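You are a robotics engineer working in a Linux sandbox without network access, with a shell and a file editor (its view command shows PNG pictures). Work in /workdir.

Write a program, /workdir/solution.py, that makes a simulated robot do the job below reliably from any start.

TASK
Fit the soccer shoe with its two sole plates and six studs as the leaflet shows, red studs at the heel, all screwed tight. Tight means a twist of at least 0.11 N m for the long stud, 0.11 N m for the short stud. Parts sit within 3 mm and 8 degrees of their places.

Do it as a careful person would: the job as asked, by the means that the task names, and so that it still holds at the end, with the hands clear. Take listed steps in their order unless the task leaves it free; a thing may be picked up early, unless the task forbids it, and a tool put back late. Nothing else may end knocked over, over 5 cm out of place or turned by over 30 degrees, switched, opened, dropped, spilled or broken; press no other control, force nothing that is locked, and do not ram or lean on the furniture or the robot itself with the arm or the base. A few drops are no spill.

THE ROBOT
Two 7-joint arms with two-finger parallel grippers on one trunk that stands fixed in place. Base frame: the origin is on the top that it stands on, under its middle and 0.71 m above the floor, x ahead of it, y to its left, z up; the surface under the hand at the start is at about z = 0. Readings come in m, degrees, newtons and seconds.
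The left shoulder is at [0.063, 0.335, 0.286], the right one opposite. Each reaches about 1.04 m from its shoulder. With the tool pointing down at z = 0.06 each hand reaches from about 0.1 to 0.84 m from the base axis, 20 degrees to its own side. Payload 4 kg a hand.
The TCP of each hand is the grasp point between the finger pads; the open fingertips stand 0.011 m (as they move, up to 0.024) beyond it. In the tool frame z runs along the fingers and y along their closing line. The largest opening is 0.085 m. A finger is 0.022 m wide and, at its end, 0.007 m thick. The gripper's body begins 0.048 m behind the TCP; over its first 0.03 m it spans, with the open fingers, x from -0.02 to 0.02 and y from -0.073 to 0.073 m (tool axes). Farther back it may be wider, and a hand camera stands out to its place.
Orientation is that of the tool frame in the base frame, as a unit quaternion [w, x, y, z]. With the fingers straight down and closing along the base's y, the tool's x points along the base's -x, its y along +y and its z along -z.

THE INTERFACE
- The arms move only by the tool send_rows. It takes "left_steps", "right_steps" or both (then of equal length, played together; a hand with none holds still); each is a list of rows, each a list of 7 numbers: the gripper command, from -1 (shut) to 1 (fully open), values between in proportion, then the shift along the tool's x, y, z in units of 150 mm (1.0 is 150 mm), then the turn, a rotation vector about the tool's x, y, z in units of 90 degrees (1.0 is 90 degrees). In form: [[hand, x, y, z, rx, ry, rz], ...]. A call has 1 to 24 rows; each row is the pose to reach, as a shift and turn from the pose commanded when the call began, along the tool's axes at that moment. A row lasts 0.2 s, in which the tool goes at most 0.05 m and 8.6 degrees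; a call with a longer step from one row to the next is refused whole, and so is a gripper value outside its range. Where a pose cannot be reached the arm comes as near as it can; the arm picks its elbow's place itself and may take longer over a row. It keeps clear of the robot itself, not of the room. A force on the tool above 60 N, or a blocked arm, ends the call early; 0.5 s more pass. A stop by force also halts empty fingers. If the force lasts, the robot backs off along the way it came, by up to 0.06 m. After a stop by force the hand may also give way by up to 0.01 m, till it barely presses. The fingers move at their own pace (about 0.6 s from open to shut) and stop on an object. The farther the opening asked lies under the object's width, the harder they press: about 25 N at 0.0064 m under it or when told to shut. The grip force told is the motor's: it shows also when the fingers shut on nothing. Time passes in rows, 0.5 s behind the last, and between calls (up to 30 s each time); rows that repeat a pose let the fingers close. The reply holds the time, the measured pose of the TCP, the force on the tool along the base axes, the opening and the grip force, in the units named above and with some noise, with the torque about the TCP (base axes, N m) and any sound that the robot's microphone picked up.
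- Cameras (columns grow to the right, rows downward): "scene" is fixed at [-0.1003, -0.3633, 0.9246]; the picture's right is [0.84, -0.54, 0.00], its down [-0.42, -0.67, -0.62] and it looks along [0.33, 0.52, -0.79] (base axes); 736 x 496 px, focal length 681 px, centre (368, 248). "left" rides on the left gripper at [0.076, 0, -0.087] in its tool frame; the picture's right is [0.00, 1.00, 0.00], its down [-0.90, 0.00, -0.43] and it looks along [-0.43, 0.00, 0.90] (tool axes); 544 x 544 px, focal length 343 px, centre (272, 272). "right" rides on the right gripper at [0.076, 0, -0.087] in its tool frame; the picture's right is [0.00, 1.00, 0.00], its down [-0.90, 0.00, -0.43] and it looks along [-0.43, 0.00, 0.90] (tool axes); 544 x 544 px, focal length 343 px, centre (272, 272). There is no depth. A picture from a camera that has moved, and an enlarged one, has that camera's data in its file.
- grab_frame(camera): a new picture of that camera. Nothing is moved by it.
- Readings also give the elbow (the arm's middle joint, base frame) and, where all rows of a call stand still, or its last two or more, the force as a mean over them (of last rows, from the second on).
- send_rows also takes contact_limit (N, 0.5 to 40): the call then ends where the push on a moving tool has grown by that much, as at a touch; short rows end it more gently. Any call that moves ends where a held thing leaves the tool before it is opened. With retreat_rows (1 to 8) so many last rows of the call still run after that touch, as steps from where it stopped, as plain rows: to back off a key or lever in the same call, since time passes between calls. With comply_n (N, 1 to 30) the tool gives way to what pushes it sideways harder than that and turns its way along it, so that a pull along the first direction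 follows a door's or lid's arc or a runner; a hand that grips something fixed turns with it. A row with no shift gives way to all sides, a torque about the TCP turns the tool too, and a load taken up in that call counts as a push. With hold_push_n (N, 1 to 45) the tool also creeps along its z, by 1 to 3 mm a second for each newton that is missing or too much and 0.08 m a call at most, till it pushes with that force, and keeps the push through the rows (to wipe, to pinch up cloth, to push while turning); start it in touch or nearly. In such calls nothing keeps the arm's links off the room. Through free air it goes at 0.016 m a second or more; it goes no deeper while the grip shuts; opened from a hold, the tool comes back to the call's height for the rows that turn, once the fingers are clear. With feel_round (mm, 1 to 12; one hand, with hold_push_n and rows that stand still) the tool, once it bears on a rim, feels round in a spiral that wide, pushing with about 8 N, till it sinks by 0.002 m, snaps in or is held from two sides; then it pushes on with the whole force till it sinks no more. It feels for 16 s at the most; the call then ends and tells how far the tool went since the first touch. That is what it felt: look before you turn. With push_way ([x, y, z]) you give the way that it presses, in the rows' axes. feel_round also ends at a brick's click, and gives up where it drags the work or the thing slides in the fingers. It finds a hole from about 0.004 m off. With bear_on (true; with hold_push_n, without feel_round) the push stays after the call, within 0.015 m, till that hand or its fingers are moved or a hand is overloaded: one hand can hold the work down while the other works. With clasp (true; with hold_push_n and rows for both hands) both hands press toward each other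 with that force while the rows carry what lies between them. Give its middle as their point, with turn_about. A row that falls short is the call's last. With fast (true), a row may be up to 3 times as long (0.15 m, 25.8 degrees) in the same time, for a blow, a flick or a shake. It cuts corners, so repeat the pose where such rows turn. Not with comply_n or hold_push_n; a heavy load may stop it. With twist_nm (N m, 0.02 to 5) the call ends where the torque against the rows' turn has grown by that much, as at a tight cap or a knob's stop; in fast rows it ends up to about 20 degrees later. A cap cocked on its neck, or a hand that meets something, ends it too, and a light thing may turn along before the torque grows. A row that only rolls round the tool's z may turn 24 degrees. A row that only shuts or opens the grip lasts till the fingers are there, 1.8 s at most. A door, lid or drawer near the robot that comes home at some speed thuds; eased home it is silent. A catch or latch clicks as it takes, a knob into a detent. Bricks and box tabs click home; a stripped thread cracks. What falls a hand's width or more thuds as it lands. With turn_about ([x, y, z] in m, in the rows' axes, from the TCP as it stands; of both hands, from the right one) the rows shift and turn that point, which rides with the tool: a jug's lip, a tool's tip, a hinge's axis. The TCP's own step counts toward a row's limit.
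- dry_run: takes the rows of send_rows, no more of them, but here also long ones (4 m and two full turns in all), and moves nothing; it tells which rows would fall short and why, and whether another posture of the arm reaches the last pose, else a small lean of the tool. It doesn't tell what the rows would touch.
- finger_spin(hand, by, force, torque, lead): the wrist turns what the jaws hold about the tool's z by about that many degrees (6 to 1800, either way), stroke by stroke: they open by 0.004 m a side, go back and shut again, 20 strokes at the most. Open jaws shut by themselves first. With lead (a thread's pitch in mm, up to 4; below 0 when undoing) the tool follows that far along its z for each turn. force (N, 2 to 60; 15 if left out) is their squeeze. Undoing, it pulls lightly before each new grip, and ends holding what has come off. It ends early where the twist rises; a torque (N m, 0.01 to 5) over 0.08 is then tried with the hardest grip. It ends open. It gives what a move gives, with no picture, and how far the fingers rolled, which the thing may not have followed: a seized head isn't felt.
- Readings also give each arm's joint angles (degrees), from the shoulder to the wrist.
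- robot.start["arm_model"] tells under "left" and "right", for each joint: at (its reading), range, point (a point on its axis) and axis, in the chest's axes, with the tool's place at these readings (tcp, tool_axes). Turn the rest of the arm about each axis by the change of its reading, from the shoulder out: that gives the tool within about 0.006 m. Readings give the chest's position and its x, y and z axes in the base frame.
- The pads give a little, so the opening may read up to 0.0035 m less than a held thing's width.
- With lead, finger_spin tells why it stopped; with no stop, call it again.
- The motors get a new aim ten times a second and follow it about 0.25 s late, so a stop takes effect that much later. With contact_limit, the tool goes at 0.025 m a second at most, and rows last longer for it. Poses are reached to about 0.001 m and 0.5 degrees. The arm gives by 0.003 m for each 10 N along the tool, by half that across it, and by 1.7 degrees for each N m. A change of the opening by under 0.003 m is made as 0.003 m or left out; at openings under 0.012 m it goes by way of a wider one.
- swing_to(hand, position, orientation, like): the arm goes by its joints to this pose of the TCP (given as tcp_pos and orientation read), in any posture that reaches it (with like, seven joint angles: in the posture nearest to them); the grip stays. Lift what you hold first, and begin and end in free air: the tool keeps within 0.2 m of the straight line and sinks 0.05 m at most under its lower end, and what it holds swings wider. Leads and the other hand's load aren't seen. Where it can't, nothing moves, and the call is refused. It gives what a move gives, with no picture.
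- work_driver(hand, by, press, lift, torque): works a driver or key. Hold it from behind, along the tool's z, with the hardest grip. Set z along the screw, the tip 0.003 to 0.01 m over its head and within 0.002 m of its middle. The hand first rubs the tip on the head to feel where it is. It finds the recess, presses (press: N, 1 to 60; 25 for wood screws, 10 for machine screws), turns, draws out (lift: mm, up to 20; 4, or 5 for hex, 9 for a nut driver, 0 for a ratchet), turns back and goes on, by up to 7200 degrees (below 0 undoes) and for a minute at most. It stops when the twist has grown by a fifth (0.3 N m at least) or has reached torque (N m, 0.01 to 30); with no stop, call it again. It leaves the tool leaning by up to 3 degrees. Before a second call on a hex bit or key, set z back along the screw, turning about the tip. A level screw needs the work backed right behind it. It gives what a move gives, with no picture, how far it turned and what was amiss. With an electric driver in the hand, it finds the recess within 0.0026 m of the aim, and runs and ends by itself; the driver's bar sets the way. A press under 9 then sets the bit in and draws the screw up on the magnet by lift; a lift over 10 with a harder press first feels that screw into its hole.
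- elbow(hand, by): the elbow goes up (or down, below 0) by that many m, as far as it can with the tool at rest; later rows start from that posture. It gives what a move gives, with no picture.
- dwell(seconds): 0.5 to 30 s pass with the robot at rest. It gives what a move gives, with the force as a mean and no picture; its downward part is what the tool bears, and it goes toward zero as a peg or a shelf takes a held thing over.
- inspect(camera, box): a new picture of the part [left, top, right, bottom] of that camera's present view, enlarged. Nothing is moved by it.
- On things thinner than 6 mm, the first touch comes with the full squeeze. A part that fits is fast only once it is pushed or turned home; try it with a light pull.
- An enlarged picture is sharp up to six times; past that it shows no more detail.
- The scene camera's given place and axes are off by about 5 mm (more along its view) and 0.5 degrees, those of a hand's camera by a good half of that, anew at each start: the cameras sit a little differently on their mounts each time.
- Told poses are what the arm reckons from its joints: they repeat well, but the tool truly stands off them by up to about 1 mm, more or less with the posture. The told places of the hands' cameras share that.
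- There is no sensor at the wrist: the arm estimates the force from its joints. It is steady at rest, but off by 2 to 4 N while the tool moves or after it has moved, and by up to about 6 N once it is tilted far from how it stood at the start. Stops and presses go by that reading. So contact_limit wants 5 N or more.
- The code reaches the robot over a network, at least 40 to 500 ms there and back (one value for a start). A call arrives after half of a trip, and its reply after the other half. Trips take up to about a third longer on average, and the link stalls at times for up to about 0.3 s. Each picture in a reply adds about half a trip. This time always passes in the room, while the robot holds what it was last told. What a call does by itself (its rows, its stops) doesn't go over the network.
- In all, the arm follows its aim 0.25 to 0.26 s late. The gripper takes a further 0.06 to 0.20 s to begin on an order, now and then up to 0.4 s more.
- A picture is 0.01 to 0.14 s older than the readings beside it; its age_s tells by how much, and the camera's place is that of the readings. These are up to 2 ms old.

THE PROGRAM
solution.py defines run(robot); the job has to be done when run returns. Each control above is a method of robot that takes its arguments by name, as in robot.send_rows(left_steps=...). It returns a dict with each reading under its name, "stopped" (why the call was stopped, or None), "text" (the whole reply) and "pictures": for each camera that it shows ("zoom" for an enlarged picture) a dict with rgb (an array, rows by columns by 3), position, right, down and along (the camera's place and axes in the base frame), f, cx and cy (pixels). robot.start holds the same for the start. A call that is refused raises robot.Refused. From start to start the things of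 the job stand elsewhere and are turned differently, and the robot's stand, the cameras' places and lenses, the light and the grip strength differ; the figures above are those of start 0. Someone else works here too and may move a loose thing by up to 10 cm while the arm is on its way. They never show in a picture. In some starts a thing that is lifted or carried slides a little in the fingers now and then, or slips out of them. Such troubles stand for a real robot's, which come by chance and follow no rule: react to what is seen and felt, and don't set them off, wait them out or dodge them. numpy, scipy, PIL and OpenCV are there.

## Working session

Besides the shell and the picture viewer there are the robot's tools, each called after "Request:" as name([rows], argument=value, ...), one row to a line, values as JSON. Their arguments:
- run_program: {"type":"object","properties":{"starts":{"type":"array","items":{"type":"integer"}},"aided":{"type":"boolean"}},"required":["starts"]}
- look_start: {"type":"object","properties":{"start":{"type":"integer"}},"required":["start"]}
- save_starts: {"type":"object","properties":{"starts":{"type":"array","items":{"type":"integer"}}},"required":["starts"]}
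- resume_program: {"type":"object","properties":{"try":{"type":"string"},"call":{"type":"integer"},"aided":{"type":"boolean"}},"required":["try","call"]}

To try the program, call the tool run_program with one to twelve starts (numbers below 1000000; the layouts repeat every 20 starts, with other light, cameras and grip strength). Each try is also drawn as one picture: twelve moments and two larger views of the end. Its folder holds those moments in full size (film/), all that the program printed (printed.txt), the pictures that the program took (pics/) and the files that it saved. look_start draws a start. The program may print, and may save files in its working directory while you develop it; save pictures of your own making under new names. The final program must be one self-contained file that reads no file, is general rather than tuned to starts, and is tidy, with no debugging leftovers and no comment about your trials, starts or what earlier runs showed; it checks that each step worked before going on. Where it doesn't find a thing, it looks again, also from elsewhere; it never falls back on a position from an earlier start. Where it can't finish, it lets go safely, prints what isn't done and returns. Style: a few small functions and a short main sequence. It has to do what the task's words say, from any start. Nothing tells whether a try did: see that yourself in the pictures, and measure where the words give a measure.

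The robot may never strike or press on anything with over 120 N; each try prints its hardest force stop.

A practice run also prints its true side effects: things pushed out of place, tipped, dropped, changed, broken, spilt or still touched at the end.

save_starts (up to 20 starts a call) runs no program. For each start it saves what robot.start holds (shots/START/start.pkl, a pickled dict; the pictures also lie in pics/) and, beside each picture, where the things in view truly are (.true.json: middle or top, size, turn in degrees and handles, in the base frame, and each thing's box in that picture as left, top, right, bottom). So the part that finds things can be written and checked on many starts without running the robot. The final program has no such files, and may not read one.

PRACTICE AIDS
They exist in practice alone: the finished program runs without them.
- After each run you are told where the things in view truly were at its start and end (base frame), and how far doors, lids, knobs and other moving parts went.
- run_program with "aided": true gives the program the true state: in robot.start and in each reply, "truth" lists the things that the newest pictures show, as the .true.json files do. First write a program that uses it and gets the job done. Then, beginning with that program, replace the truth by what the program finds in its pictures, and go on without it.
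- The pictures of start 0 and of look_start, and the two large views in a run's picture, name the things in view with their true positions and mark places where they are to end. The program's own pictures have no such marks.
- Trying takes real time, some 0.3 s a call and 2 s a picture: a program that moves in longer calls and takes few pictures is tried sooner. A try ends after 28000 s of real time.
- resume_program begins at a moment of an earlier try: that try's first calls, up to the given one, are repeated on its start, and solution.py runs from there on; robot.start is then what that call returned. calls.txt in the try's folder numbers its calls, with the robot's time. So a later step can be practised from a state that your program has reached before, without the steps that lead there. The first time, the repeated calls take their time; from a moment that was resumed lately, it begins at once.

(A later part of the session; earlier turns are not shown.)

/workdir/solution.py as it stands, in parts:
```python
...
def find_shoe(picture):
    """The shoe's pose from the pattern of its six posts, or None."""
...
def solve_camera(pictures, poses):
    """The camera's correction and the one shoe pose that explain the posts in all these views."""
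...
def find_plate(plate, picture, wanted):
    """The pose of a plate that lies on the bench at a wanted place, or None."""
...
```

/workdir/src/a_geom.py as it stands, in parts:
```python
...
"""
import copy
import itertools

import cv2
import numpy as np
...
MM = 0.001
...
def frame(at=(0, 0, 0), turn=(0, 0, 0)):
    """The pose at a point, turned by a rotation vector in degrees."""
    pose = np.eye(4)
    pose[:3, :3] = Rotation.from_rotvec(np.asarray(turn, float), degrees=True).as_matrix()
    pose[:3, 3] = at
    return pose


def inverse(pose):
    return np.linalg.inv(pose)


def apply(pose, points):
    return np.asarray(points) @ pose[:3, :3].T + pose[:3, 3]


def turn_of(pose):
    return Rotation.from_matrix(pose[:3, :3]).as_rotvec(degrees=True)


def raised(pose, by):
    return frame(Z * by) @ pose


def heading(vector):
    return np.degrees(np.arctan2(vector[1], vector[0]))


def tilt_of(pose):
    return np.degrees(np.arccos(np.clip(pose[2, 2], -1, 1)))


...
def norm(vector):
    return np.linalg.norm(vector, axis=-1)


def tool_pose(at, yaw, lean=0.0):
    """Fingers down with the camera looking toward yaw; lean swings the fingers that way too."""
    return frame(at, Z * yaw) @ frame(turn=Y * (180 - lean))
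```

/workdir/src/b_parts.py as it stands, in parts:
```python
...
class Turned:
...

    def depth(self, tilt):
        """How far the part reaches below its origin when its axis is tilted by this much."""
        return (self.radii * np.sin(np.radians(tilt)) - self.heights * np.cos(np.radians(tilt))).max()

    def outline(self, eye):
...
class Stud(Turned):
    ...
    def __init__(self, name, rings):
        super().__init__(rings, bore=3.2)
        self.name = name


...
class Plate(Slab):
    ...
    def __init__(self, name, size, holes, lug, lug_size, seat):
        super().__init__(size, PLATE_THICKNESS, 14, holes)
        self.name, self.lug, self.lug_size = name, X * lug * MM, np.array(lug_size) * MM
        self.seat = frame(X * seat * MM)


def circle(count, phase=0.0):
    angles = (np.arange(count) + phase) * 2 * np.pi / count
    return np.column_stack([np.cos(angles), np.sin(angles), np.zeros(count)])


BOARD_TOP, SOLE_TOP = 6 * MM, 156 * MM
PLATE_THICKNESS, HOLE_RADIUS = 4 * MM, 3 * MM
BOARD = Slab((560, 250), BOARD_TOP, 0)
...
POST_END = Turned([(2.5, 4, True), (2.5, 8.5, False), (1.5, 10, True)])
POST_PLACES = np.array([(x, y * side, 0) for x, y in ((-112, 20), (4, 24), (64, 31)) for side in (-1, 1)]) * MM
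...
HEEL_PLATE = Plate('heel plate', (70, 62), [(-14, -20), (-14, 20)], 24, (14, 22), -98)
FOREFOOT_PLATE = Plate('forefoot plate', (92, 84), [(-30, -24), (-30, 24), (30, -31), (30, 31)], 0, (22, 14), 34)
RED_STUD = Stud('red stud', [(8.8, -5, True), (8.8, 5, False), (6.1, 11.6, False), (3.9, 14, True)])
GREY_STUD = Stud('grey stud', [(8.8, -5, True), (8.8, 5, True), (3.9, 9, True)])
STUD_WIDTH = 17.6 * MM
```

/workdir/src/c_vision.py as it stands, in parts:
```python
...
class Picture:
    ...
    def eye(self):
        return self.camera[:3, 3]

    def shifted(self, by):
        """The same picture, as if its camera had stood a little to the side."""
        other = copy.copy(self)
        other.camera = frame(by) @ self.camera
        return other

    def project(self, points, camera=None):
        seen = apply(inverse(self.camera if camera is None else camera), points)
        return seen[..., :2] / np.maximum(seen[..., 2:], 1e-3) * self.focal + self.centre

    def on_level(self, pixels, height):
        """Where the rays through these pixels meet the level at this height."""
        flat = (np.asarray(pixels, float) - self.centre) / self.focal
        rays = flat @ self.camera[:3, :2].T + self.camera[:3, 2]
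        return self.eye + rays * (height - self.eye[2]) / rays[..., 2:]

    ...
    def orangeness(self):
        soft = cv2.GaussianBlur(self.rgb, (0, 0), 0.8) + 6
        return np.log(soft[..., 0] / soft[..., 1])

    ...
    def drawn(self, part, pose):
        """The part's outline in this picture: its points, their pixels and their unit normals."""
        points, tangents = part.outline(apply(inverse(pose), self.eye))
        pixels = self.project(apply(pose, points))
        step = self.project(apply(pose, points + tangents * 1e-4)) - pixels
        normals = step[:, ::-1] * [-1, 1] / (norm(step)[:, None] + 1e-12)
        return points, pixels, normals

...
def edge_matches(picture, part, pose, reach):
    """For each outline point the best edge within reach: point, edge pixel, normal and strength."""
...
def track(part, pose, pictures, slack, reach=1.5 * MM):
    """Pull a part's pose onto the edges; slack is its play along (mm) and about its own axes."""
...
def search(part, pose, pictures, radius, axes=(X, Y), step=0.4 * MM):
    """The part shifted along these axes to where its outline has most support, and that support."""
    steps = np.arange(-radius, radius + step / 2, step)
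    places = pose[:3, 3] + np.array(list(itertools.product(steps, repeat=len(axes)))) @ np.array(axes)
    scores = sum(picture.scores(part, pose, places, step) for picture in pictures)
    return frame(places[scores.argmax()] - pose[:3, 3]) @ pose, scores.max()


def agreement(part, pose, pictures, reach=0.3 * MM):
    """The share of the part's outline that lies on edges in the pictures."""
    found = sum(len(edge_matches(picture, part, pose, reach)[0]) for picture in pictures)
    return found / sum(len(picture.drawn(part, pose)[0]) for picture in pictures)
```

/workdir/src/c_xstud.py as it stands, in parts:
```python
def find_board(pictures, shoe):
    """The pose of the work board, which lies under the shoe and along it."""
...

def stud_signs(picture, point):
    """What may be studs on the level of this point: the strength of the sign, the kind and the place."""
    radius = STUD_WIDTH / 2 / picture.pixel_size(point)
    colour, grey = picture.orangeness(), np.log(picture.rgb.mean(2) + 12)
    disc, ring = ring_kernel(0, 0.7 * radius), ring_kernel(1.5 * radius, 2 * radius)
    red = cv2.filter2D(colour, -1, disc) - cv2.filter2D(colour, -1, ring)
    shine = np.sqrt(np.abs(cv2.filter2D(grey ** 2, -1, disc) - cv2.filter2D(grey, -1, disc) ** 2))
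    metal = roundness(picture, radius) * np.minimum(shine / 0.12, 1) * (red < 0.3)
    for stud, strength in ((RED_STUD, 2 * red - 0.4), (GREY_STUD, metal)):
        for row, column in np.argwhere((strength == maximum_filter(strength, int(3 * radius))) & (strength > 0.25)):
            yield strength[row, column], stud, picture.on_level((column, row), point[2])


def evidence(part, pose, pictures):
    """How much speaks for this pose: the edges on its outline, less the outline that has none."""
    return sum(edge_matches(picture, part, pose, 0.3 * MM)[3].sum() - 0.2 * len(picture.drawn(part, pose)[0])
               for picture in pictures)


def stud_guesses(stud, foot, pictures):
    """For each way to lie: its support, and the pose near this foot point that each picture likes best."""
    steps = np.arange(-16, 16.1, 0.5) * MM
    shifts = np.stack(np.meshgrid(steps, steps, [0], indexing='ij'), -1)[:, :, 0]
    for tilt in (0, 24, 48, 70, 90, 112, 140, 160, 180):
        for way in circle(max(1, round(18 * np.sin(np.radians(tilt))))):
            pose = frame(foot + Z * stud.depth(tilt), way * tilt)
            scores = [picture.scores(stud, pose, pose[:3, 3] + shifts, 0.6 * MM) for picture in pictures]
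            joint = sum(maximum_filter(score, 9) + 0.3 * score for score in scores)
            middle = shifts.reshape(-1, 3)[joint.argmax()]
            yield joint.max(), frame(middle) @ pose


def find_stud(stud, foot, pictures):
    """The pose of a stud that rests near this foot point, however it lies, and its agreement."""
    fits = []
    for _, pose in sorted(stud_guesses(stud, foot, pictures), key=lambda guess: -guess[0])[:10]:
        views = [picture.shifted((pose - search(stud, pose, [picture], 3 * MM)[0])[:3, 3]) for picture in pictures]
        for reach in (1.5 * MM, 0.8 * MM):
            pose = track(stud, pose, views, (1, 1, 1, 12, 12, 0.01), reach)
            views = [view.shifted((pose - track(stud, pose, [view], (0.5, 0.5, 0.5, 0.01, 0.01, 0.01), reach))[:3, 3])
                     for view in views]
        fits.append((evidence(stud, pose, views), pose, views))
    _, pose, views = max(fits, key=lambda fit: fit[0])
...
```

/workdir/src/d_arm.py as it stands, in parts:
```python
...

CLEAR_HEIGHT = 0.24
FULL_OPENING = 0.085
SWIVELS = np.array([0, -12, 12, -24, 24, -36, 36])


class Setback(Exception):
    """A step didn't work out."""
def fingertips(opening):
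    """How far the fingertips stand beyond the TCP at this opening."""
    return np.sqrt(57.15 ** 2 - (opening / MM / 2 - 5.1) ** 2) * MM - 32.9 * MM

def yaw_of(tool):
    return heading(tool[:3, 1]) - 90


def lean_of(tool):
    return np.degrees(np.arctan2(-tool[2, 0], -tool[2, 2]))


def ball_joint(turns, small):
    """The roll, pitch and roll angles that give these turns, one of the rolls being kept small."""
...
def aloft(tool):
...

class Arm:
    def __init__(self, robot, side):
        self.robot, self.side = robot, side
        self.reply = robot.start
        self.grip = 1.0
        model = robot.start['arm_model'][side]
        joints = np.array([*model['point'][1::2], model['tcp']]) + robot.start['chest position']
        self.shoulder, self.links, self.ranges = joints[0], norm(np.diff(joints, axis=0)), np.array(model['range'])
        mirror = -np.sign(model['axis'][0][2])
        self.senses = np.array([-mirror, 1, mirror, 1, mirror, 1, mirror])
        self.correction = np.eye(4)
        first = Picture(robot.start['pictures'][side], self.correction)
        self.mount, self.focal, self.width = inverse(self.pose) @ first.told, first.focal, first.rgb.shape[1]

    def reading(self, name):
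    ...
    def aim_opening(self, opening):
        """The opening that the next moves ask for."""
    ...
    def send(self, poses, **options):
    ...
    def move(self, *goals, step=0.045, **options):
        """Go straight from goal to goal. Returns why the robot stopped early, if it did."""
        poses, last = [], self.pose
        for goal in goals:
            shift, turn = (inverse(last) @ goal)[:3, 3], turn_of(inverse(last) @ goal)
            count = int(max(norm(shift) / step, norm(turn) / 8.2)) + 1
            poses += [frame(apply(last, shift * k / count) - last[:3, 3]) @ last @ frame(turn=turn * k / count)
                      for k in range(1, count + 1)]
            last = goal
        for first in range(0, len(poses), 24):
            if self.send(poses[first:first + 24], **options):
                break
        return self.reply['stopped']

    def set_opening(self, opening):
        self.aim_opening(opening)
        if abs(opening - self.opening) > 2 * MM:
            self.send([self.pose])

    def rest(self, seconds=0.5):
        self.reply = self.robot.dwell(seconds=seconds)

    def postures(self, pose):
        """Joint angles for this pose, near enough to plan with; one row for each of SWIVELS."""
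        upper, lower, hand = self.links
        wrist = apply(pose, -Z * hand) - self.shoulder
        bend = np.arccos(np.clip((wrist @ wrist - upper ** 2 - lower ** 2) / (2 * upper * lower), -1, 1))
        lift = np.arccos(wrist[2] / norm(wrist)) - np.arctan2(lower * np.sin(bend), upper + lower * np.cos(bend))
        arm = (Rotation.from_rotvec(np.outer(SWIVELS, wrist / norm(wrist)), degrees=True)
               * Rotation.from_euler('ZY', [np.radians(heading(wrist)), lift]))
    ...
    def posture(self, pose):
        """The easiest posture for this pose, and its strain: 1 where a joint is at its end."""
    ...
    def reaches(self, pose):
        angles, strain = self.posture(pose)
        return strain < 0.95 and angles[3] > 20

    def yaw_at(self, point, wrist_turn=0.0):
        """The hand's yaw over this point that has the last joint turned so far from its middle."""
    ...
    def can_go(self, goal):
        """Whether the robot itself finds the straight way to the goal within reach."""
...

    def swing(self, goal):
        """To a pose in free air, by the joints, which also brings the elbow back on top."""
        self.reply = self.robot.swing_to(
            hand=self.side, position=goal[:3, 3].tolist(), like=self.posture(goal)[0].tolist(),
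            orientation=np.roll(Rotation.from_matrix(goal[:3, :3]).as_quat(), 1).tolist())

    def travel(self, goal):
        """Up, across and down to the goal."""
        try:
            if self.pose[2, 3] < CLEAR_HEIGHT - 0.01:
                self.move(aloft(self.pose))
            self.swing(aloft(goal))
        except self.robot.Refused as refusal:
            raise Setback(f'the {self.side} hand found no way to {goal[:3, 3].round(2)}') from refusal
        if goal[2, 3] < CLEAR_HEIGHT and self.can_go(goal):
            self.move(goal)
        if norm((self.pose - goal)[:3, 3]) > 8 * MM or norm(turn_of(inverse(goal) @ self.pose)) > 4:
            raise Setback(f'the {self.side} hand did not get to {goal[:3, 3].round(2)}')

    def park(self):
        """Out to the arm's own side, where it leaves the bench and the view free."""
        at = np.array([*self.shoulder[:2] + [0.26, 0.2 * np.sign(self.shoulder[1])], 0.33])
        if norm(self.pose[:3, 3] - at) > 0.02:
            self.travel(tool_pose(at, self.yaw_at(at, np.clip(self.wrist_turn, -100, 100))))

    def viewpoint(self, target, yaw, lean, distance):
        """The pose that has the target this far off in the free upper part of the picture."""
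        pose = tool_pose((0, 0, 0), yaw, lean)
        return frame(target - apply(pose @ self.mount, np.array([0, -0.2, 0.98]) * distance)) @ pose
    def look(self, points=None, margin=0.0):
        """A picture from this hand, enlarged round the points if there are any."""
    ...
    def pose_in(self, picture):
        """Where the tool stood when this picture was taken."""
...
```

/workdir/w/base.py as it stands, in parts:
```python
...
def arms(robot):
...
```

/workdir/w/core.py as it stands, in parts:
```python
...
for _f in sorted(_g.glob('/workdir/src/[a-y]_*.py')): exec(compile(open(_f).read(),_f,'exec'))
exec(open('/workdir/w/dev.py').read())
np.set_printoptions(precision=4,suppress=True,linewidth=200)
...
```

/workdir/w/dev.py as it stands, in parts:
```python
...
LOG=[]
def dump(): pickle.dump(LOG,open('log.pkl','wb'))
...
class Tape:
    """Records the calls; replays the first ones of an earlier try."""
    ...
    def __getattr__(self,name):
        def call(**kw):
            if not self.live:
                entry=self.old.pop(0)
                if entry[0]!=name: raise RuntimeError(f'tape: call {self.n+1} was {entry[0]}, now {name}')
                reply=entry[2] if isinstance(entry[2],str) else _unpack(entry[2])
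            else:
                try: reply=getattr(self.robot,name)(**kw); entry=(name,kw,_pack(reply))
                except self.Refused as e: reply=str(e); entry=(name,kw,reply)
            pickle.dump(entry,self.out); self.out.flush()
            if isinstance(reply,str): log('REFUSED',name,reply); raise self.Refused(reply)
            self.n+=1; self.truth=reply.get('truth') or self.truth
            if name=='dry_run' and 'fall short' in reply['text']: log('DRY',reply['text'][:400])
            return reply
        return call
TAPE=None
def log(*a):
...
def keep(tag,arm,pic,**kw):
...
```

```bash
cd /workdir && python - <<'EOF'
p='/workdir/src/b_parts.py'; s=open(p).read()
s=s.replace('''    def depth(self, tilt):
        """How far the part reaches below its origin when its axis is tilted by this much."""
        return (self.radii * np.sin(np.radians(tilt)) - self.heights * np.cos(np.radians(tilt))).max()
''','''    def lowest(self, pose):
        """The height of the part's lowest point."""
        return pose[2, 3] + (self.heights * pose[2, 2] - self.radii * norm(pose[:2, 2])).min()
''')
s=s.replace('''        super().__init__(rings, bore=3.2)
        self.name = name
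''','''        super().__init__(rings, bore=3.2)
        self.name, self.handle, self.radius = name, np.zeros(3), 14 * MM
''')
s=s.replace('''        self.name, self.lug, self.lug_size = name, X * lug * MM, np.array(lug_size) * MM
        self.seat = frame(X * seat * MM)
''','''        self.name, self.handle, self.lug_size = name, X * lug * MM, np.array(lug_size) * MM
        self.seat, self.radius = frame(X * seat * MM), norm(self.rim).max()

    def lowest(self, pose):
        return apply(pose, self.rim)[:, 2].min()
''')
open(p,'w').write(s)

p='/workdir/src/c_vision.py'; s=open(p).read()
s+='''

def evidence(part, pose, pictures):
    """How much speaks for this pose: the edges on its outline, less the outline that has none."""
    return sum(edge_matches(picture, part, pose, 0.3 * MM)[3].sum() - 0.2 * len(picture.drawn(part, pose)[0])
               for picture in pictures)


def reconcile(part, pose, pictures, radius, slack):
    """Fit a part to pictures from several postures; each camera is shifted until it agrees on the place."""
    views = [picture.shifted((pose - search(part, pose, [picture], radius)[0])[:3, 3]) for picture in pictures]
    for reach in (part.radius / 10, 0.8 * MM):
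        pose = track(part, pose, views, slack, reach)
        views = [view.shifted((pose - track(part, pose, [view], (0.5, 0.5, 0.5, 0.01, 0.01, 0.01), reach))[:3, 3])
                 for view in views]
    return pose, views


def settle(part, pose, pictures, views, ground):
    """The reconciled pose, moved to where the lines of sight meet and set on the ground if that is near."""
    sights = [pose[:3, 3] - view.eye for view in views]
    across = [np.eye(3) - np.outer(sight, sight) / (sight @ sight) for sight in sights]
    at = np.linalg.solve(sum(across), sum(way @ picture.eye for way, picture in zip(across, pictures)))
    gap = part.lowest(pose) + at[2] - pose[2, 3] - ground(at)
    if abs(gap) < 4.5 * MM:
        at -= sum(sights) * gap / sum(sights)[2]
    return frame(at - pose[:3, 3]) @ pose
'''
open(p,'w').write(s)

p='/workdir/src/c_xstud.py'; s=open(p).read()
s=s[:s.index('def evidence')]+'''def stud_guesses(stud, foot, pictures):
    """For each way to lie: its support, and its best pose near this foot point."""
    steps = np.arange(-16, 16.1, 0.5) * MM
    shifts = np.stack(np.meshgrid(steps, steps, [0], indexing='ij'), -1)[:, :, 0]
    for tilt in (0, 24, 48, 70, 90, 112, 140, 160, 180):
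        for way in circle(max(1, round(18 * np.sin(np.radians(tilt))))):
            pose = frame(foot - Z * stud.lowest(frame(turn=way * tilt)), way * tilt)
            scores = [picture.scores(stud, pose, pose[:3, 3] + shifts, 0.6 * MM) for picture in pictures]
            joint = sum(maximum_filter(score, 9) + 0.3 * score for score in scores)
            yield joint.max(), frame(shifts.reshape(-1, 3)[joint.argmax()]) @ pose


def find_stud(stud, foot, pictures, ground):
    """The pose of a stud that rests near this foot point, however it lies, or None."""
    guesses = sorted(stud_guesses(stud, foot, pictures), key=lambda guess: -guess[0])[:10]
    fits = [reconcile(stud, pose, pictures, 3 * MM, (1, 1, 1, 12, 12, 0.01)) for _, pose in guesses]
    pose, views = max(fits, key=lambda fit: evidence(stud, *fit))
    pixels = views[0].project(pose[:3, 3] + circle(24) * 4 * MM)
    red = np.median(map_coordinates(views[0].orangeness(), pixels.T[::-1], order=1)) > 0.5
    if agreement(stud, pose, views) > 0.72 and red == (stud is RED_STUD):
        return settle(stud, pose, pictures, views, ground)
    return None
'''
s=s.replace("yield strength[row, column], stud, picture.on_level((column, row), point[2])","yield Sign(strength[row, column], stud, picture.on_level((column, row), point[2]))")
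s=s.replace('''    """What may be studs on the level of this point: the strength of the sign, the kind and the place."""''','''    """Signs of studs on the level of this point: a red spot, or a round one that shines."""''')
s=s.replace('''def stud_signs''','''@dataclass(eq=False)
class Sign:
    """How strongly a loose part seems to be at a place."""
    strength: float
    part: object
    at: np.ndarray


def stud_signs''')
open(p,'w').write(s)

p='/workdir/src/a_geom.py'; s=open(p).read()
s=s.replace('import itertools\n','import itertools\nfrom dataclasses import dataclass\n')
s=s.replace('''def heading(''','''def turned(pose, point, turn):
    """The pose turned about a point, by a rotation vector along the base's axes."""
    return frame(point, turn) @ frame(-np.asarray(point)) @ pose


def heading(''')
open(p,'w').write(s)

p='/workdir/src/d_arm.py'; s=open(p).read()
s=s.replace('CLEAR_HEIGHT = 0.24','CLEAR_HEIGHT = 0.25')
s=s.replace('''def yaw_of(tool):
    return heading(tool[:3, 1]) - 90


def lean_of(tool):
    return np.degrees(np.arctan2(-tool[2, 0], -tool[2, 2]))


''','')
s=s.replace('''class Arm:
    def __init__(self, robot, side):
''','''def alike(pose, other, distance, angle):
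    return norm((pose - other)[:3, 3]) < distance and norm(turn_of(inverse(pose) @ other)) < angle


class Arm:
    """One arm with its gripper and camera."""

    def __init__(self, robot, side):
''')
s=s.replace('''        self.grip = 1.0
''','''        self.grip, self.load, self.barred = 1.0, None, []
''')
s=s.replace('''        for first in range(0, len(poses), 24):
            if self.send(poses[first:first + 24], **options):
                break
        return self.reply['stopped']
''','''        for first in range(0, len(poses), 24):
            if self.send(poses[first:first + 24], **options):
                break
        return self.reply['stopped']

    def go(self, *goals, **options):
        """A move that has to arrive."""
        self.move(*goals, **options)
        self.confirm(goals[-1])

    def confirm(self, goal):
        if self.load and not self.holding:
            raise Setback(f'the {self.load.part.name} slipped out of the fingers')
        if not alike(self.pose, goal, 6 * MM, 4):
            raise Setback(f'the {self.side} hand did not get to {goal[:3, 3].round(2)}')

    @property
    def holding(self):
        return self.load is not None and self.opening > self.load.width - 5 * MM
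''')
s=s.replace('''        return strain < 0.95 and angles[3] > 20
''','''        return strain < 0.95 and angles[3] > 20 and not any(alike(pose, bad, 0.05, 25) for bad in self.barred)
''')
a=s.index('    def swing('); b=s.index('    def park(')
s=s[:a]+'''    def swing(self, goal):
        """To a pose in free air, by the joints, which also brings the elbow back on top."""
        try:
            self.reply = self.robot.swing_to(
                hand=self.side, position=goal[:3, 3].tolist(), like=self.posture(goal)[0].tolist(),
                orientation=np.roll(Rotation.from_matrix(goal[:3, :3]).as_quat(), 1).tolist())
        except self.robot.Refused:
            return False
        self.confirm(goal)
        return True

    def rise(self):
        if self.pose[2, 3] < CLEAR_HEIGHT - 0.01:
            self.go(aloft(self.pose))

    def travel(self, goal):
        """Up, across and down to the goal. A pose that the robot refuses is not planned again."""
        self.rise()
        ahead = self.shoulder * [1, 0.6, 1] + [0.25, 0, 0.08]
        detour = tool_pose(ahead, self.yaw_at(ahead, np.clip(self.wrist_turn, -100, 100)))
        across = self.swing(aloft(goal)) or (self.swing(detour) and self.swing(aloft(goal)))
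        if not across or (goal[2, 3] < CLEAR_HEIGHT and not self.can_go(goal)):
            self.barred.append(aloft(goal))
            raise Setback(f'the {self.side} hand found no way to {goal[:3, 3].round(2)}')
        if goal[2, 3] < CLEAR_HEIGHT:
            self.go(goal)

'''+s[b:]
open(p,'w').write(s)
EOF
cat > src/e_room.py <<'EOF'

# ---------------------------------------------------------------- room for the hand

@functools.cache
def hand_points(opening):
    """Points that fill the hand's outline at this opening, in the tool's frame."""
    half, tip = opening / MM / 2, fingertips(opening) / MM
    boxes = [(-11, 11, half, half + 7.5, tip - 38, tip), (-8, 8, half, half + 14.5, tip - 42, tip - 5),
             (-14, 14, half, half + 31, tip - 60, tip - 42), (-20, 20, 20, 60, -55, tip - 60),
             (-20, 20, 20, 64 + half / 4, -90, -55), (62, 99, 0, 14, -116, -83), (-54, -40, 0, 20, -121, -81),
             (50, 73, 0, 46, -178, -143)]
    points = []
    for box in boxes:
        sides = [np.linspace(low, high, int((high - low) / 11) + 2) for low, high in zip(box[::2], box[1::2])]
        grid = np.array(list(itertools.product(*sides)))
        points += [grid, grid * [1, -1, 1]]
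    points += [circle(16) * (38 if back < 200 else 48) - Z * back for back in range(92, 340, 22)]
    return np.vstack(points) * MM


def headroom(tool, width, ground):
    """How far the hand may sink as it takes or leaves a thing this wide; its body stays well clear."""
    points = np.vstack([hand_points(width), hand_points(width + SPARE_OPENING)])
    placed = apply(tool, points)
    return (placed[:, 2] - ground(placed) - 6 * MM * (points[:, 2] < -0.02)).min()


def strip(pose, start, end, radius, top):
    """An obstacle: all within radius of a line in a pose's own level, up to a height."""
    return [*apply(pose, [*start, 0])[:2], *apply(pose, [*end, 0])[:2], radius, top]


def pillar(at, radius, top):
    return [*at[:2], *at[:2], radius, top]


def shoe_strips(shoe):
    top = SOLE_TOP + 0.022
    return [strip(shoe, (-0.106, 0), (0, 0), 0.041, top), strip(shoe, (0.03, 0), (0.075, 0), 0.054, top),
            strip(shoe, (0.1, 0), (0.108, 0), 0.038, top),
            *(strip(shoe, (-0.113, side), (0.085, side), 0.026, 0.018) for side in (-0.031, 0.031))]


def clearance(points, obstacles):
    """For each point, how far it is from the nearest obstacle."""
    obstacles = np.array(obstacles)
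    start, line = obstacles[:, 0] + 1j * obstacles[:, 1], (obstacles[:, 2:4] - obstacles[:, :2]) @ [1, 1j]
    offset = (points[..., :2] @ [1, 1j])[..., None] - start
    share = np.clip((offset * line.conj()).real / (np.abs(line) ** 2 + 1e-12), 0, 1)
    return np.maximum(np.abs(offset - share * line) - obstacles[:, 4], points[..., 2:] - obstacles[:, 5]).min(-1)


def best(plans, purpose):
    """The best of some plans, each a tuple that starts with its merit."""
    plan = max(plans, key=lambda plan: plan[0], default=[-np.inf])
    if plan[0] == -np.inf:
        raise Setback(f'there is no {purpose} within reach')
    return plan

EOF
rm src/f_job.py
cat > src/f_bench.py <<'EOF'

# ---------------------------------------------------------------- the bench

class Bench:
    """The two arms and what is known of the things before them."""

    def __init__(self, robot):
        self.arms = [Arm(robot, side) for side in ('left', 'right')]
        self.arm = self.arms[0]
        self.shoe, self.board = None, None
        self.shoe_by_arm, self.loose = {}, []

    def use(self, arm):
        """Make this the working arm; the other one gets out of its way."""
        for other in self.arms:
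            if other is not arm:
                other.park()
        self.arm, self.shoe = arm, self.shoe_by_arm.get(arm, self.shoe)
        return arm

    def note(self, sign):
        if all(norm(known.at - sign.at) > 12 * MM or known.strength < sign.strength for known in self.loose):
            self.forget(sign.at, 12 * MM)
            self.loose.append(sign)

    def forget(self, at, radius):
        self.loose = [known for known in self.loose if norm(known.at - at) > radius]

    def ground(self, points):
        """The height of what lies under these points."""
        inside = np.abs(apply(inverse(self.board), points)[..., :2]) < BOARD.size / 2 + 2.5 * MM
        return BOARD_TOP * inside.all(-1)

    def obstacles(self, near):
        """All that a hand working at this point has to keep off; the thing at the point is left out."""
        back = max(self.shoe[0, 3] + 0.11, near[0] + 0.06)
        fixed = [*shoe_strips(self.shoe), pillar((0, 0), 0.048, 0.05), [-0.1, 0, 0.025, 0, 0.035, 0.11],
                 pillar((-0.03, 0), 0.035, 1), *(pillar(arm.shoulder, 0.065, 0.4) for arm in self.arms),
                 [back + 1, -2, back + 1, 2, 1, 0.17], [back + 1.04, -2, back + 1.04, 2, 1, 0.25],
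                 [back + 1.08, -2, back + 1.08, 2, 1, 0.4]]
        return fixed + [pillar(sign.at, 0.011, sign.at[2] + 0.015) for sign in self.loose
                        if sign.strength > 0.7 and norm(sign.at - near) > 0.014]

    def room(self, tool, opening, near):
        """The least gap between the hand at this pose and its surroundings."""
        return clearance(apply(tool, hand_points(opening)), self.obstacles(near)).min()

    def ease(self, arm, *poses):
        """A plan's merit apart from room: no change of arms, and all joints well within their range."""
        if not all(arm.reaches(pose) and arm.reaches(aloft(pose)) for pose in poses):
            return -np.inf
        swing = np.abs(arm.posture(aloft(poses[0]))[0] - arm.reading('joint angles')).max()
        return 3 * (arm is self.arm) - 8 * sum(arm.posture(pose)[1] ** 6 for pose in poses) - swing / 80

    def in_sight(self, point, eye):
        """Whether this is a free place, with nothing tall between it and the eye."""
        sight = point + np.outer(np.linspace(0, 1, 40) ** 2, eye - point)
        return clearance(sight, self.obstacles(point)).min() > 4 * MM

    def watch(self, target, leans, distance):
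        """Take the easiest hand through views of the target; yields its arm at each of them."""
        plans = []
        for arm, yaw, slant in itertools.product(self.arms, range(0, 360, 15), (0, -16, 16)):
            poses = [arm.viewpoint(target, yaw, lean + slant, distance) for lean in leans]
            hidden = sum(not self.in_sight(target, apply(pose, arm.mount[:3, 3])) for pose in poses)
            if all(self.room(pose, FULL_OPENING, target) > 0.01 for pose in poses):
                plans.append((self.ease(arm, *poses) - 20 * hidden - abs(slant) / 3, arm, poses))
        _, arm, poses = best(plans, f'view of {target.round(2)}')
        self.use(arm).rise()
        arm.set_opening(FULL_OPENING)
        for pose in poses:
            arm.travel(pose)
            yield arm

    def two_views(self, target, margin):
        return [arm.look(target, margin) for arm in self.watch(target, (-31, 3), 0.35)]

    def lookouts(self):
        """Spots that cover the bench between them; the first two cover the front of the shoe."""
        steps = ((-0.14, 0.18), (-0.14, -0.18), (0.02, -0.2), (0.02, 0.2), (-0.1, 0.42), (-0.1, -0.42), (-0.14, 0))
        return [np.array([*(self.shoe[:2, 3] + step), 0.01]) for step in steps]


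def locate_shoe(bench):
    """Find the shoe roughly, from one lookout after another."""
    arm = bench.use(bench.arms[0])
    for x, y, yaw in ((0.33, 0.05, 0), (0.3, -0.1, 0), (0.33, 0.2, 30), (0.25, 0.05, 90), (0.38, 0, 0)):
        arm.travel(tool_pose((x, y, 0.4), yaw))
        bench.shoe = find_shoe(arm.look())
        if bench.shoe is not None:
            return
    raise Setback('the shoe was not found')


def calibrate(bench, arm):
    """Learn how this hand's camera really sits, and the shoe's pose, from views of the posts."""
    bench.use(arm)
    middle, posts = apply(bench.shoe, -X * 0.024), apply(bench.shoe, POST_PLACES)
    side = 1 if arm.wrist_turn > 0 else -1
    pictures, poses, mounts = [], [], []
    for turn, lean in ((100, 12), (35, -25), (-35, 0), (-100, -15), (-60, 8), (0, -12), (70, -5)):
        view = arm.viewpoint(middle, arm.yaw_at(middle, side * turn), lean, 0.26)
        if len(pictures) < 4 and arm.reaches(aloft(view)) and arm.reaches(view):
            arm.travel(view)
            arm.rest()
            picture = arm.look(posts, 0.025)
            mounts.append(inverse(arm.mount) @ inverse(arm.pose) @ picture.told)
            pose = find_shoe(picture)
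            if pose is not None:
                pictures.append(picture)
                poses.append(pose)
    if len(pictures) < 3:
        raise Setback(f'the {arm.side} camera did not see the posts well')
    arm.mount = arm.mount @ frame(np.mean(mounts, 0)[:3, 3], np.mean([turn_of(mount) for mount in mounts], 0))
    arm.correction, bench.shoe = solve_camera(pictures, poses)
    bench.shoe_by_arm[arm] = bench.shoe


def survey(bench, spot):
    """Look over the bench round a spot and note the signs of studs; returns the pictures."""
    arm, pictures = next(bench.watch(spot, [-14], 0.45)), []
    for step in itertools.product((-0.09, 0.09), (-0.09, 0.09), [0]):
        pictures.append(arm.look(spot + step, 0.125))
        for sign in stud_signs(pictures[-1], spot + step):
            if np.abs(sign.at - spot - step).max() < 0.105 and bench.in_sight(sign.at, pictures[-1].eye):
                bench.note(sign)
    return pictures


def locate_board(bench):
    pictures = [picture for spot in bench.lookouts()[:2] for picture in survey(bench, spot)]
    bench.board = find_board(pictures, bench.shoe)

EOF
cat > src/g_hand.py <<'EOF'

# ---------------------------------------------------------------- taking and leaving

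@dataclass
class Load:
    """A part in the fingers: its pose in the tool's frame and its width between the pads."""
    part: object
    held: np.ndarray
    width: float


def pick(bench, part, pose, grasp, width):
    """Take the part that was seen at pose, with the tool at grasp."""
    arm = bench.arm
    arm.rise()
    arm.set_opening(width + SPARE_OPENING)
    arm.travel(raised(grasp, 35 * MM))
    picture = arm.look(pose[:3, 3], part.radius + 10 * MM)
    seen = track(part, search(part, pose, [picture], 4 * MM)[0], [picture], (0.5, 0.5, 0.5, 0.3, 0.3, 1))
    sight = seen[:3, 3] - picture.eye
    seen = frame(sight * (pose - seen)[2, 3] / sight[2]) @ seen
    if agreement(part, seen, [picture]) < 0.5:
        raise Setback(f'the {part.name} is no longer where it was')
    grasp = frame((seen - pose)[:3, 3]) @ grasp
    arm.go(raised(grasp, 22 * MM))
    arm.move(grasp, contact_limit=7)
    if arm.pose[2, 3] > grasp[2, 3] + 2 * MM:
        raise Setback(f'the fingers met something over the {part.name}')
    arm.move(grasp)
    arm.set_opening(0)
    if abs(arm.opening + MM - width) > 3 * MM:
        raise Setback(f'the fingers did not shut on the {part.name}')
    held = inverse(arm.pose) @ seen
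    arm.load = Load(part, frame(-Y * apply(held, part.handle)[1]) @ held, width)
    bench.forget(pose[:3, 3], part.radius)


def check_load(arm, *also):
    """See how the load sits in the fingers now; returns the picture, which also shows these points."""
    part, middle = arm.load.part, (arm.pose @ arm.load.held)[:3, 3]
    picture = arm.look([middle, *also], part.radius + 8 * MM)
    tool = arm.pose_in(picture)
    expected = tool @ arm.load.held
    seen = track(part, expected, [picture], (1, 1, 0.01, 0.01, 0.01, 1))
    guesses = [search(part, turned(expected, apply(expected, part.handle), tool[:3, 1] * turn), [picture],
                      10 * MM, (tool[:3, 0], tool[:3, 2])) for turn in range(-24, 25, 4)]
    slid = max(guesses, key=lambda guess: guess[1])[0]
    for reach in (2 * MM, MM):
        slid = track(part, slid, [picture], (2, 2, 2, 4, 4, 3), reach)
    if not alike(seen, expected, 1.3 * MM, 3) or evidence(part, seen, [picture]) < 0.85 * evidence(part, slid, [picture]):
        seen = slid
    if agreement(part, seen, [picture]) < 0.5:
        raise Setback(f'the {part.name} sits askew in the fingers')
    arm.load.held = inverse(tool) @ seen
    return picture


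def let_go(arm):
    """Open the fingers just enough to be clear of what they held."""
    arm.set_opening(max(arm.opening, STUD_WIDTH) + SPARE_OPENING)
    arm.load = None


def landings(load):
    """For each lean of the hand over level ground: how well the load comes to rest, and the tool's offset."""
    for lean in (-62, -55, -48, -40, -30, -20, -10, 0, 10, 20, 30, 40):
        tool = tool_pose((0, 0, 0), 0, lean)
        pose = tool @ load.held
        drop = max(load.part.lowest(pose) - headroom(tool, load.width, lambda points: 0), 0)
        tilt = tilt_of(pose)
        merit = -tilt / 5 if tilt < 30 else -15 - abs(tilt - 90) / 5 if 70 < tilt < 106 else -50
        foot = [*pose[:2, 3], load.part.lowest(pose) - drop]
        yield merit - 0.8 * drop / MM - abs(lean) / 20, frame(-np.array(foot)) @ tool


def free_spots(bench, part):
    """Places on the board with room all round for this part."""
    steps = np.array(list(itertools.product(np.arange(-0.24, 0.25, 0.04), np.arange(-0.09, 0.1, 0.03), [BOARD_TOP])))
    spots = apply(bench.board, steps[(np.abs(steps[:, :2]) + part.radius + 0.015 < BOARD.size / 2).all(1)])
    return spots[clearance(spots, bench.obstacles(Z)) > part.radius + 0.035]


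def put_plans(bench, arm, load):
    """Ways for this arm to leave the load on the board, as upright as it can be got."""
    spots = free_spots(bench, load.part)
    for merit, offset in sorted(landings(load), key=lambda landing: -landing[0])[:3]:
        for spot, yaw in itertools.product(spots, range(0, 360, 30)):
            tool = frame(spot, Z * yaw) @ offset
            room = bench.room(tool, load.width + SPARE_OPENING, Z)
            if room > 0.01:
                yield merit + min(room, 0.03) / 0.01 + bench.ease(arm, tool), tool


def put_down(bench):
    """Set the load down on a free spot of the board."""
    arm = bench.arm
    _, tool = best(put_plans(bench, arm, arm.load), f'free spot for the {arm.load.part.name}')
    arm.travel(raised(tool, 15 * MM))
    arm.move(raised(tool, -MM), contact_limit=6, step=3 * MM)
    bench.note(Sign(3, arm.load.part, (arm.pose @ arm.load.held)[:3, 3]))
    let_go(arm)
    arm.rest()
    arm.go(raised(arm.pose, 0.03))


def recover(bench):
    """Leave what is still held and lift the hand clear."""
    if bench.arm.holding:
        put_down(bench)
    else:
        let_go(bench.arm)
    bench.arm.rise()

EOF
cat > src/h_plates.py <<'EOF'

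# ---------------------------------------------------------------- the plates

def locate_plate(bench, plate):
    """The plate's pose on the bench, looked for beside its end of the shoe first and then all round."""
    end = apply(bench.shoe, X * 0.22 * np.sign(plate.seat[0, 3])) * [1, 1, 0] + Z * 0.01
    for spot in (end, *bench.lookouts()):
        picture = next(bench.watch(spot, [-12], 0.36)).look()
        pose = find_plate(plate, picture, lambda at: at[0] < bench.shoe[0, 3] + 0.15 and clearance(
            picture.on_level(picture.project(at), SOLE_TOP), shoe_strips(bench.shoe)) > 0)
        if pose is not None:
            pictures = bench.two_views(pose[:3, 3], plate.radius + 0.015)
            pose, views = reconcile(plate, pose, pictures, 8 * MM, (1, 1, 1, 4, 4, 3))
            if agreement(plate, pose, views) > 0.6:
                level = frame(pose[:3, 3], Z * heading(pose[:3, 0]))
                bench.forget(pose[:3, 3], plate.radius + 5 * MM)
                return settle(plate, level if tilt_of(pose) < 3 else pose, pictures, views, bench.ground)
    raise Setback(f'the {plate.name} was not found')


def plate_plans(bench, plate, pose):
    """Ways to take the plate by its lug and to bring it to its seat."""
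    seat = bench.shoe @ plate.seat
    for quarter, lean in itertools.product(range(4), range(-24, 25, 6)):
        width = plate.lug_size[1 - quarter % 2]
        lowest = 11 * MM * abs(np.sin(np.radians(lean)))
        hold = tool_pose(plate.handle + Z * (PLATE_THICKNESS + 2 * MM + lowest), 90 * quarter, lean)
        hold = hold @ frame(-Z * fingertips(width))
        room = bench.room(pose @ hold, width + SPARE_OPENING, pose[:3, 3])
        for arm in bench.arms if room > 0 else ():
            merit = min(room, 0.012) / MM + bench.ease(arm, pose @ hold, seat @ hold) - abs(lean) / 4 - width / 0.01
            yield merit, arm, pose @ hold, width


def lower_plate(arm, seat):
    """Bring the held plate down over the posts; returns whether it came to lie on the sole."""
    for height in (22 * MM, 16 * MM):
        goal = raised(seat, height) @ inverse(arm.load.held)
        arm.go(goal, goal)
        check_load(arm)
    goal = seat @ inverse(arm.load.held)
    arm.go(raised(goal, 12 * MM), raised(goal, 12 * MM))
    arm.move(raised(goal, -3 * MM), contact_limit=7, step=2 * MM)
    return arm.holding and (arm.pose - goal)[2, 3] < 4 * MM


def fit_plate(bench, plate):
    pose = locate_plate(bench, plate)
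    _, arm, grasp, width = best(plate_plans(bench, plate, pose), f'grip on the {plate.name}')
    bench.use(arm)
    pick(bench, plate, pose, grasp, width)
    seat = bench.shoe @ plate.seat
    arm.travel(raised(seat, 45 * MM) @ inverse(arm.load.held))
    check_load(arm)
    if not any(lower_plate(arm, frame(miss * MM) @ seat) for miss in (np.zeros(3), *circle(4))):
        raise Setback(f'the {plate.name} did not go over the posts')
    let_go(arm)
    arm.go(raised(arm.pose, 0.06))
    picture = arm.look(seat[:3, 3], plate.radius + 8 * MM)
    seen = track(plate, seat, [picture], (2, 2, 2, 3, 3, 3), 2 * MM)
    if agreement(plate, seen, [picture]) < 0.5 or not alike(seen, seat, 4 * MM, 4):
        raise Setback(f'the {plate.name} does not lie in its place')

EOF
cat > src/i_studs.py <<'EOF'

# ---------------------------------------------------------------- the studs

TORQUE = 0.22
FIRST_TURN = 256


def locate_stud(bench, stud):
    """The pose of a loose stud of this kind; where no sign of one holds, the bench is searched anew."""
    for spot in (None, *bench.lookouts()):
        if spot is not None:
            survey(bench, spot)
        for sign in sorted((sign for sign in bench.loose if sign.part is stud), key=lambda sign: -sign.strength):
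            pictures = bench.two_views(sign.at, 0.045)
            bench.forget(sign.at, MM)
            pose = find_stud(stud, sign.at * [1, 1, 0] + Z * bench.ground(sign.at), pictures, bench.ground)
            if pose is not None:
                bench.note(Sign(3, stud, pose[:3, 3]))
                return pose
    raise Setback(f'no {stud.name} was found')


def stud_grasps(bench, pose):
    """Ways to take a stud across its waist, as deep as the ground allows: the merit and the tool's pose."""
    middle, axis, tilt = pose[:3, 3], pose[:3, 2], tilt_of(pose)
    yaws = heading(axis) + np.array([0, 180]) if 8 < tilt < 172 else range(0, 360, 15)
    for yaw, lean, offset in itertools.product(yaws, range(-28, 29, 7), (0, -4 * MM, 4 * MM)):
        grasp = tool_pose(middle, yaw, lean) @ frame(X * offset + Z * (5 * MM - fingertips(STUD_WIDTH)))
        lift = max(2 * MM - headroom(grasp, STUD_WIDTH, bench.ground), 0) / np.cos(np.radians(lean))
        grasp = grasp @ frame(-Z * lift)
        room = bench.room(grasp, STUD_WIDTH + SPARE_OPENING, middle) if lift < 3.3 * MM else 0
        if room > MM:
            yield (min(room, 0.012) - lift - abs(offset) / 2) / MM - abs(lean) / 10, grasp


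def first_turn(arm, post, held):
    """The tool's poses as it turns a held stud, seated upright on this post, through the wrist's range."""
    tool = tool_pose((0, 0, 0), arm.yaw_at(post) + FIRST_TURN / 2)
    tool = frame(turn=np.degrees(np.cross((tool @ held)[:3, 2], Z))) @ tool
    tool = frame(post + Z * (PLATE_THICKNESS + 5 * MM) - (tool @ held)[:3, 3]) @ tool
    return [turned(tool, post, -Z * angle) for angle in range(0, FIRST_TURN + 1, 8)]


def stud_plans(bench, stud, pose, post):
    """Ways to take the stud, and whether each one leads straight to the post or only to a better footing."""
    for merit, grasp in stud_grasps(bench, pose):
        load = Load(stud, inverse(grasp) @ pose, STUD_WIDTH)
        slant = 180 - tilt_of(load.held)
        for arm in bench.arms:
            if slant < 6:
                turn = first_turn(arm, post, load.held)[::16]
                yield merit - slant / 2 + bench.ease(arm, grasp, *turn) + 100, arm, grasp, True
            if tilt_of(pose) > 8 or slant > 6:
                yield merit + bench.ease(arm, grasp) + max(merit for merit, _ in landings(load)), arm, grasp, False


def take_stud(bench, stud, post):
    """Get a stud into a hand, point up; one that lies or stands on its head is first set on its foot."""
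    for _ in range(6):
        pose = locate_stud(bench, stud)
        _, arm, grasp, ready = best(stud_plans(bench, stud, pose, post), f'grip on the {stud.name}')
        bench.use(arm)
        pick(bench, stud, pose, grasp, STUD_WIDTH)
        if ready:
            return arm
        put_down(bench)
    raise Setback(f'the {stud.name} did not come to stand')


def aim_at_post(arm, post):
    """Hold the stud over the post and look at both; returns where the post really stands."""
    goal = raised(first_turn(arm, post, arm.load.held)[0], 32 * MM)
    arm.go(goal, goal)
    picture = check_load(arm, post)
    if tilt_of(arm.load.held) < 168:
        raise Setback(f'the {arm.load.part.name} has turned in the fingers')
    seen = search(POST_END, frame(post), [picture], 4 * MM, step=0.2 * MM)[0]
    seen = track(POST_END, seen, [picture], (1, 1, 0.01, 0.01, 0.01, 0.01), 0.6 * MM)
    return seen[:3, 3] if agreement(POST_END, seen, [picture]) > 0.6 else post


def catch_thread(arm, post):
    """Set the held stud on the post and give it a first turn; returns whether it then stands a light pull."""
    start = first_turn(arm, post, arm.load.held)[0]
    arm.go(raised(start, 10 * MM), raised(start, 10 * MM))
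    arm.move(raised(start, 2 * MM), contact_limit=6, step=1.5 * MM)
    arm.move(*(turned(arm.pose, post, -Z * angle) for angle in range(8, FIRST_TURN + 1, 8)), hold_push_n=5)
    low = arm.pose
    arm.move(raised(low, 6 * MM), contact_limit=12, step=MM)
    caught = arm.holding and (arm.pose - low)[2, 3] < 2.5 * MM
    if caught:
        arm.move(raised(arm.pose, -2 * MM))
    return caught


def start_stud(bench, stud, number):
    """Fetch a stud and start it on the thread of this post."""
    arm = take_stud(bench, stud, apply(bench.shoe, POST_PLACES[number]))
    post = apply(bench.shoe, POST_PLACES[number])
    for miss in (np.zeros(3), np.zeros(3), *circle(4)):
        arm.travel(raised(first_turn(arm, post, arm.load.held)[0], 32 * MM))
        if catch_thread(arm, aim_at_post(arm, post) + miss * MM):
            return let_go(arm)
    raise Setback(f'the {stud.name} did not catch the thread')


def stud_on_post(arm, stud, post):
    """The middle of the stud on this post as the hand sees it from above, and its gap over the plate."""
    seat = frame(post + Z * (PLATE_THICKNESS + 5 * MM))
    goal = raised(arm.pose, seat[2, 3] + 45 * MM - arm.pose[2, 3])
    arm.go(goal, goal)
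    picture = arm.look(seat[:3, 3], stud.radius + 8 * MM)
    seen = search(stud, raised(seat, 3 * MM), [picture], 6 * MM, (Z, goal[:3, 1]))[0]
    seen = track(stud, seen, [picture], (0.2, 0.2, 2, 1, 1, 0.01))
    if agreement(stud, seen, [picture]) < 0.6:
        raise Setback(f'the {stud.name} is not on its post')
    return seen[:3, 3], (seen - seat)[2, 3]


def tighten(bench, stud, number):
    """Screw a started stud down until it has twice stood the full twist, and is seen to sit on the plate."""
    arm, post = bench.arm, apply(bench.shoe, POST_PLACES[number])
    stops = 0
    for _ in range(8):
        middle, gap = stud_on_post(arm, stud, post)
        if stops >= 2 and gap < 2 * MM:
            return
        grasp = tool_pose(middle + Z * (fingertips(STUD_WIDTH) - 1.5 * MM), heading(arm.pose[:3, 1]) - 90)
        arm.set_opening(STUD_WIDTH + 9 * MM)
        arm.go(raised(grasp, 12 * MM))
        arm.go(grasp, contact_limit=7)
        for _ in range(2):
            arm.reply = arm.robot.finger_spin(hand=arm.side, by=1100, lead=0.9, torque=TORQUE)
            stops = stops + 1 if 'twist' in (arm.reply['stopped'] or '') else 0
        arm.aim_opening(arm.opening)
    raise Setback(f'the {stud.name} did not get tight')

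EOF
cat > src/z_main.py <<'EOF'

# ---------------------------------------------------------------- the job

def attempt(bench, action, *arguments):
    """Do a step, beginning it anew after each setback; returns whether it worked."""
    for _ in range(6):
        try:
            action(bench, *arguments)
            return True
        except (Setback, bench.arm.robot.Refused) as setback:
            print(f'Setback: {setback}')
            with contextlib.suppress(Setback, bench.arm.robot.Refused):
                recover(bench)
    return False


def run(robot):
    bench = Bench(robot)
    steps = [('finding the shoe', locate_shoe),
             *((f'checking the {arm.side} camera', calibrate, arm) for arm in bench.arms),
             ('looking over the bench', locate_board),
             *((f'fitting the {plate.name}', fit_plate, plate) for plate in (HEEL_PLATE, FOREFOOT_PLATE))]
    for number, stud in enumerate([RED_STUD] * 2 + [GREY_STUD] * 4):
        steps += [(f'starting the {stud.name} on post {number + 1}', start_stud, stud, number),
                  (f'tightening the {stud.name} on post {number + 1}', tighten, stud, number)]
    while steps and attempt(bench, *steps[0][1:]):
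        del steps[0]
    attempt(bench, lambda bench: bench.arm.park())
    print('Not done: ' + ', '.join(step[0] for step in steps) if steps else 'The shoe is fitted.')
EOF
python - <<'EOF'
p='/workdir/src/a_geom.py'; s=open(p).read()
s=s.replace('import copy\nimport itertools\n','import contextlib\nimport copy\nimport functools\nimport itertools\n'); open(p,'w').write(s)
p='/workdir/src/d_arm.py'; s=open(p).read()
s=s.replace('FULL_OPENING = 0.085\n','FULL_OPENING = 0.085\nSPARE_OPENING = 13 * MM\n'); open(p,'w').write(s)
EOF
cat > w/hooks.py <<'EOF'

# ---- development hooks
import sys as _sys
def _who(depth=2):
    f=_sys._getframe(depth)
    while f.f_code.co_name in ('move','go','send','<listcomp>','<genexpr>','<lambda>','set_opening','wrapped'): f=f.f_back
    return f
def _wrap(name,after,owner=None):
    old=getattr(owner,name) if owner else globals()[name]
    def wrapped(*a,**k):
        r=old(*a,**k)
        after(r,_who(),*a,**k)
        return r
    setattr(owner,name,wrapped) if owner else globals().__setitem__(name,wrapped)
def _short(arm,tag):
    r=arm.reply; s=arm.side
    extra=[l[:90] for l in r['text'].split('\n') if l and not l.startswith(('left_','right_','chest','clock','left joints','right joints','stopped'))]
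    log(f"[{r['clock']}] {tag} {s[0]} p={(np.array(r[s+'_tcp_pos'])*1000).round(1)} F={r[s+'_ft_force']} w={r[s+'_gripper_width']*1000:.1f} q7={r[s+'_joint angles'][6]} {(r['stopped'] or '')[:110]} {extra or ''}")
def _after_send(r,f,arm,poses,**k):
    if k or r or f.f_code.co_name in ('catch_thread',): _short(arm,f.f_code.co_name)
_wrap('send',_after_send,Arm)
def _after_swing(r,f,arm,goal):
    if arm.reply['stopped']: _short(arm,'swing')
_wrap('swing',_after_swing,Arm)
_wrap('look',lambda r,f,arm,*a,**k: keep(f.f_code.co_name,arm,r,load=arm.load and (arm.load.part.name,arm.load.held.copy())),Arm)
def _pose(p): return f'{(p[:3,3]*1000).round(1)} tilt {tilt_of(p):.0f}'
def _after_agreement(r,f,part,pose,pictures,*a):
    n=f.f_code.co_name
    if n in ('find_shoe','find_plate'): return
    L=f.f_locals; ref={'pick':'pose','check_load':'expected','fit_plate':'seat','stud_on_post':'seat'}.get(n)
    extra=''
    if ref: extra=f'd={((pose-L[ref])[:3,3]*1000).round(1)} turn={turn_of(inverse(L[ref])@pose).round(1)}'
    if n=='check_load': extra+=f' {"SLID" if pose is L["slid"] else ""} ev {evidence(part,pose,pictures):.0f}/{evidence(part,L["slid"],pictures):.0f} held {((inverse(L["tool"])@pose)[:3,3]*1000).round(1)}'
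    if n=='aim_at_post': extra=f'd={((pose[:3,3]-L["post"])*1000).round(1)}'
    if LOG: LOG[-1].setdefault('fit',(getattr(part,'name','post'),pose))
    log(f'{n} {getattr(part,"name","post")} ag={r:.2f} {_pose(pose)} {extra}')
_wrap('agreement',_after_agreement)
def _truth_near(pose,word):
    T=[t for t in (TAPE.truth or []) if word in t['name']]
    t=min(T,key=lambda t:norm(t['centre']-pose[:3,3]),default=None)
    return t and (t['name'],t['centre'],t.get('tilt'))
_wrap('locate_stud',lambda r,f,*a: log('LOCATED',a[1].name,_pose(r),_truth_near(r,' stud')))
_wrap('locate_plate',lambda r,f,*a: log('LOCATED',a[1].name,_pose(r),_truth_near(r,' plate')))
def _after_best(r,f,plans,purpose):
    if 'view' in purpose: return
    tool=[x for x in r if isinstance(x,np.ndarray)][0]
    log('plan',purpose,f'{r[0]:.1f}',[getattr(x,'side',x) for x in r[1:] if not isinstance(x,np.ndarray)],(tool[:3,3]*1000).round(1),f'yaw {heading(tool[:3,1])-90:.0f} lean {np.degrees(np.arctan2(-tool[2,0],-tool[2,2])):.0f}')
_wrap('best',_after_best)
_wrap('survey',lambda r,f,bench,spot: log('survey',spot.round(2),[(s.part.name[0],round(float(s.strength),1),*(s.at[:2]*1000).round().astype(int).tolist()) for s in bench.loose]))
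def _after_attempt(r,f,bench,action,*a): log(f"==== [{bench.arm.reply['clock']}]",action.__name__,[getattr(x,'name',getattr(x,'side',x)) for x in a],r); dump(); _sys.stdout.flush()
_wrap('attempt',_after_attempt)
_run=run
def run(robot):
    try: _run(Tape(robot,*SOURCE))
    finally: dump()
SOURCE=()
EOF
python - <<'EOF'
p='/workdir/w/dev.py'; s=open(p).read()
s=s.replace("            return reply\n        return call","            if name=='finger_spin': s=kw['hand']; log(f\"[{reply['clock']}] spin\",(np.array(reply[s+'_tcp_pos'])*1000).round(1),reply[s+'_ft_force'],reply.get('fingers rolled'),reply.get('strokes'),reply['stopped'],reply.get('sound',''))\n            return reply\n        return call")
open(p,'w').write(s)
EOF
cat > w/mk.sh <<'EOF'
#!/bin/bash
# mk.sh final | mk.sh [experiment.py]
cd /workdir
if [ "$1" = final ]; then cat src/[a-z]_*.py > solution.py; else cat src/[a-z]_*.py w/dev.py w/hooks.py $1 > solution.py; fi
python -m py_compile solution.py && wc -l solution.py; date
EOF
w/mk.sh; python -c "
import solution" ; python -m pyflakes solution.py 2>&1 | head
```

```text
1368 solution.py
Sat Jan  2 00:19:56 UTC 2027
python3.13: No module named pyflakes
```

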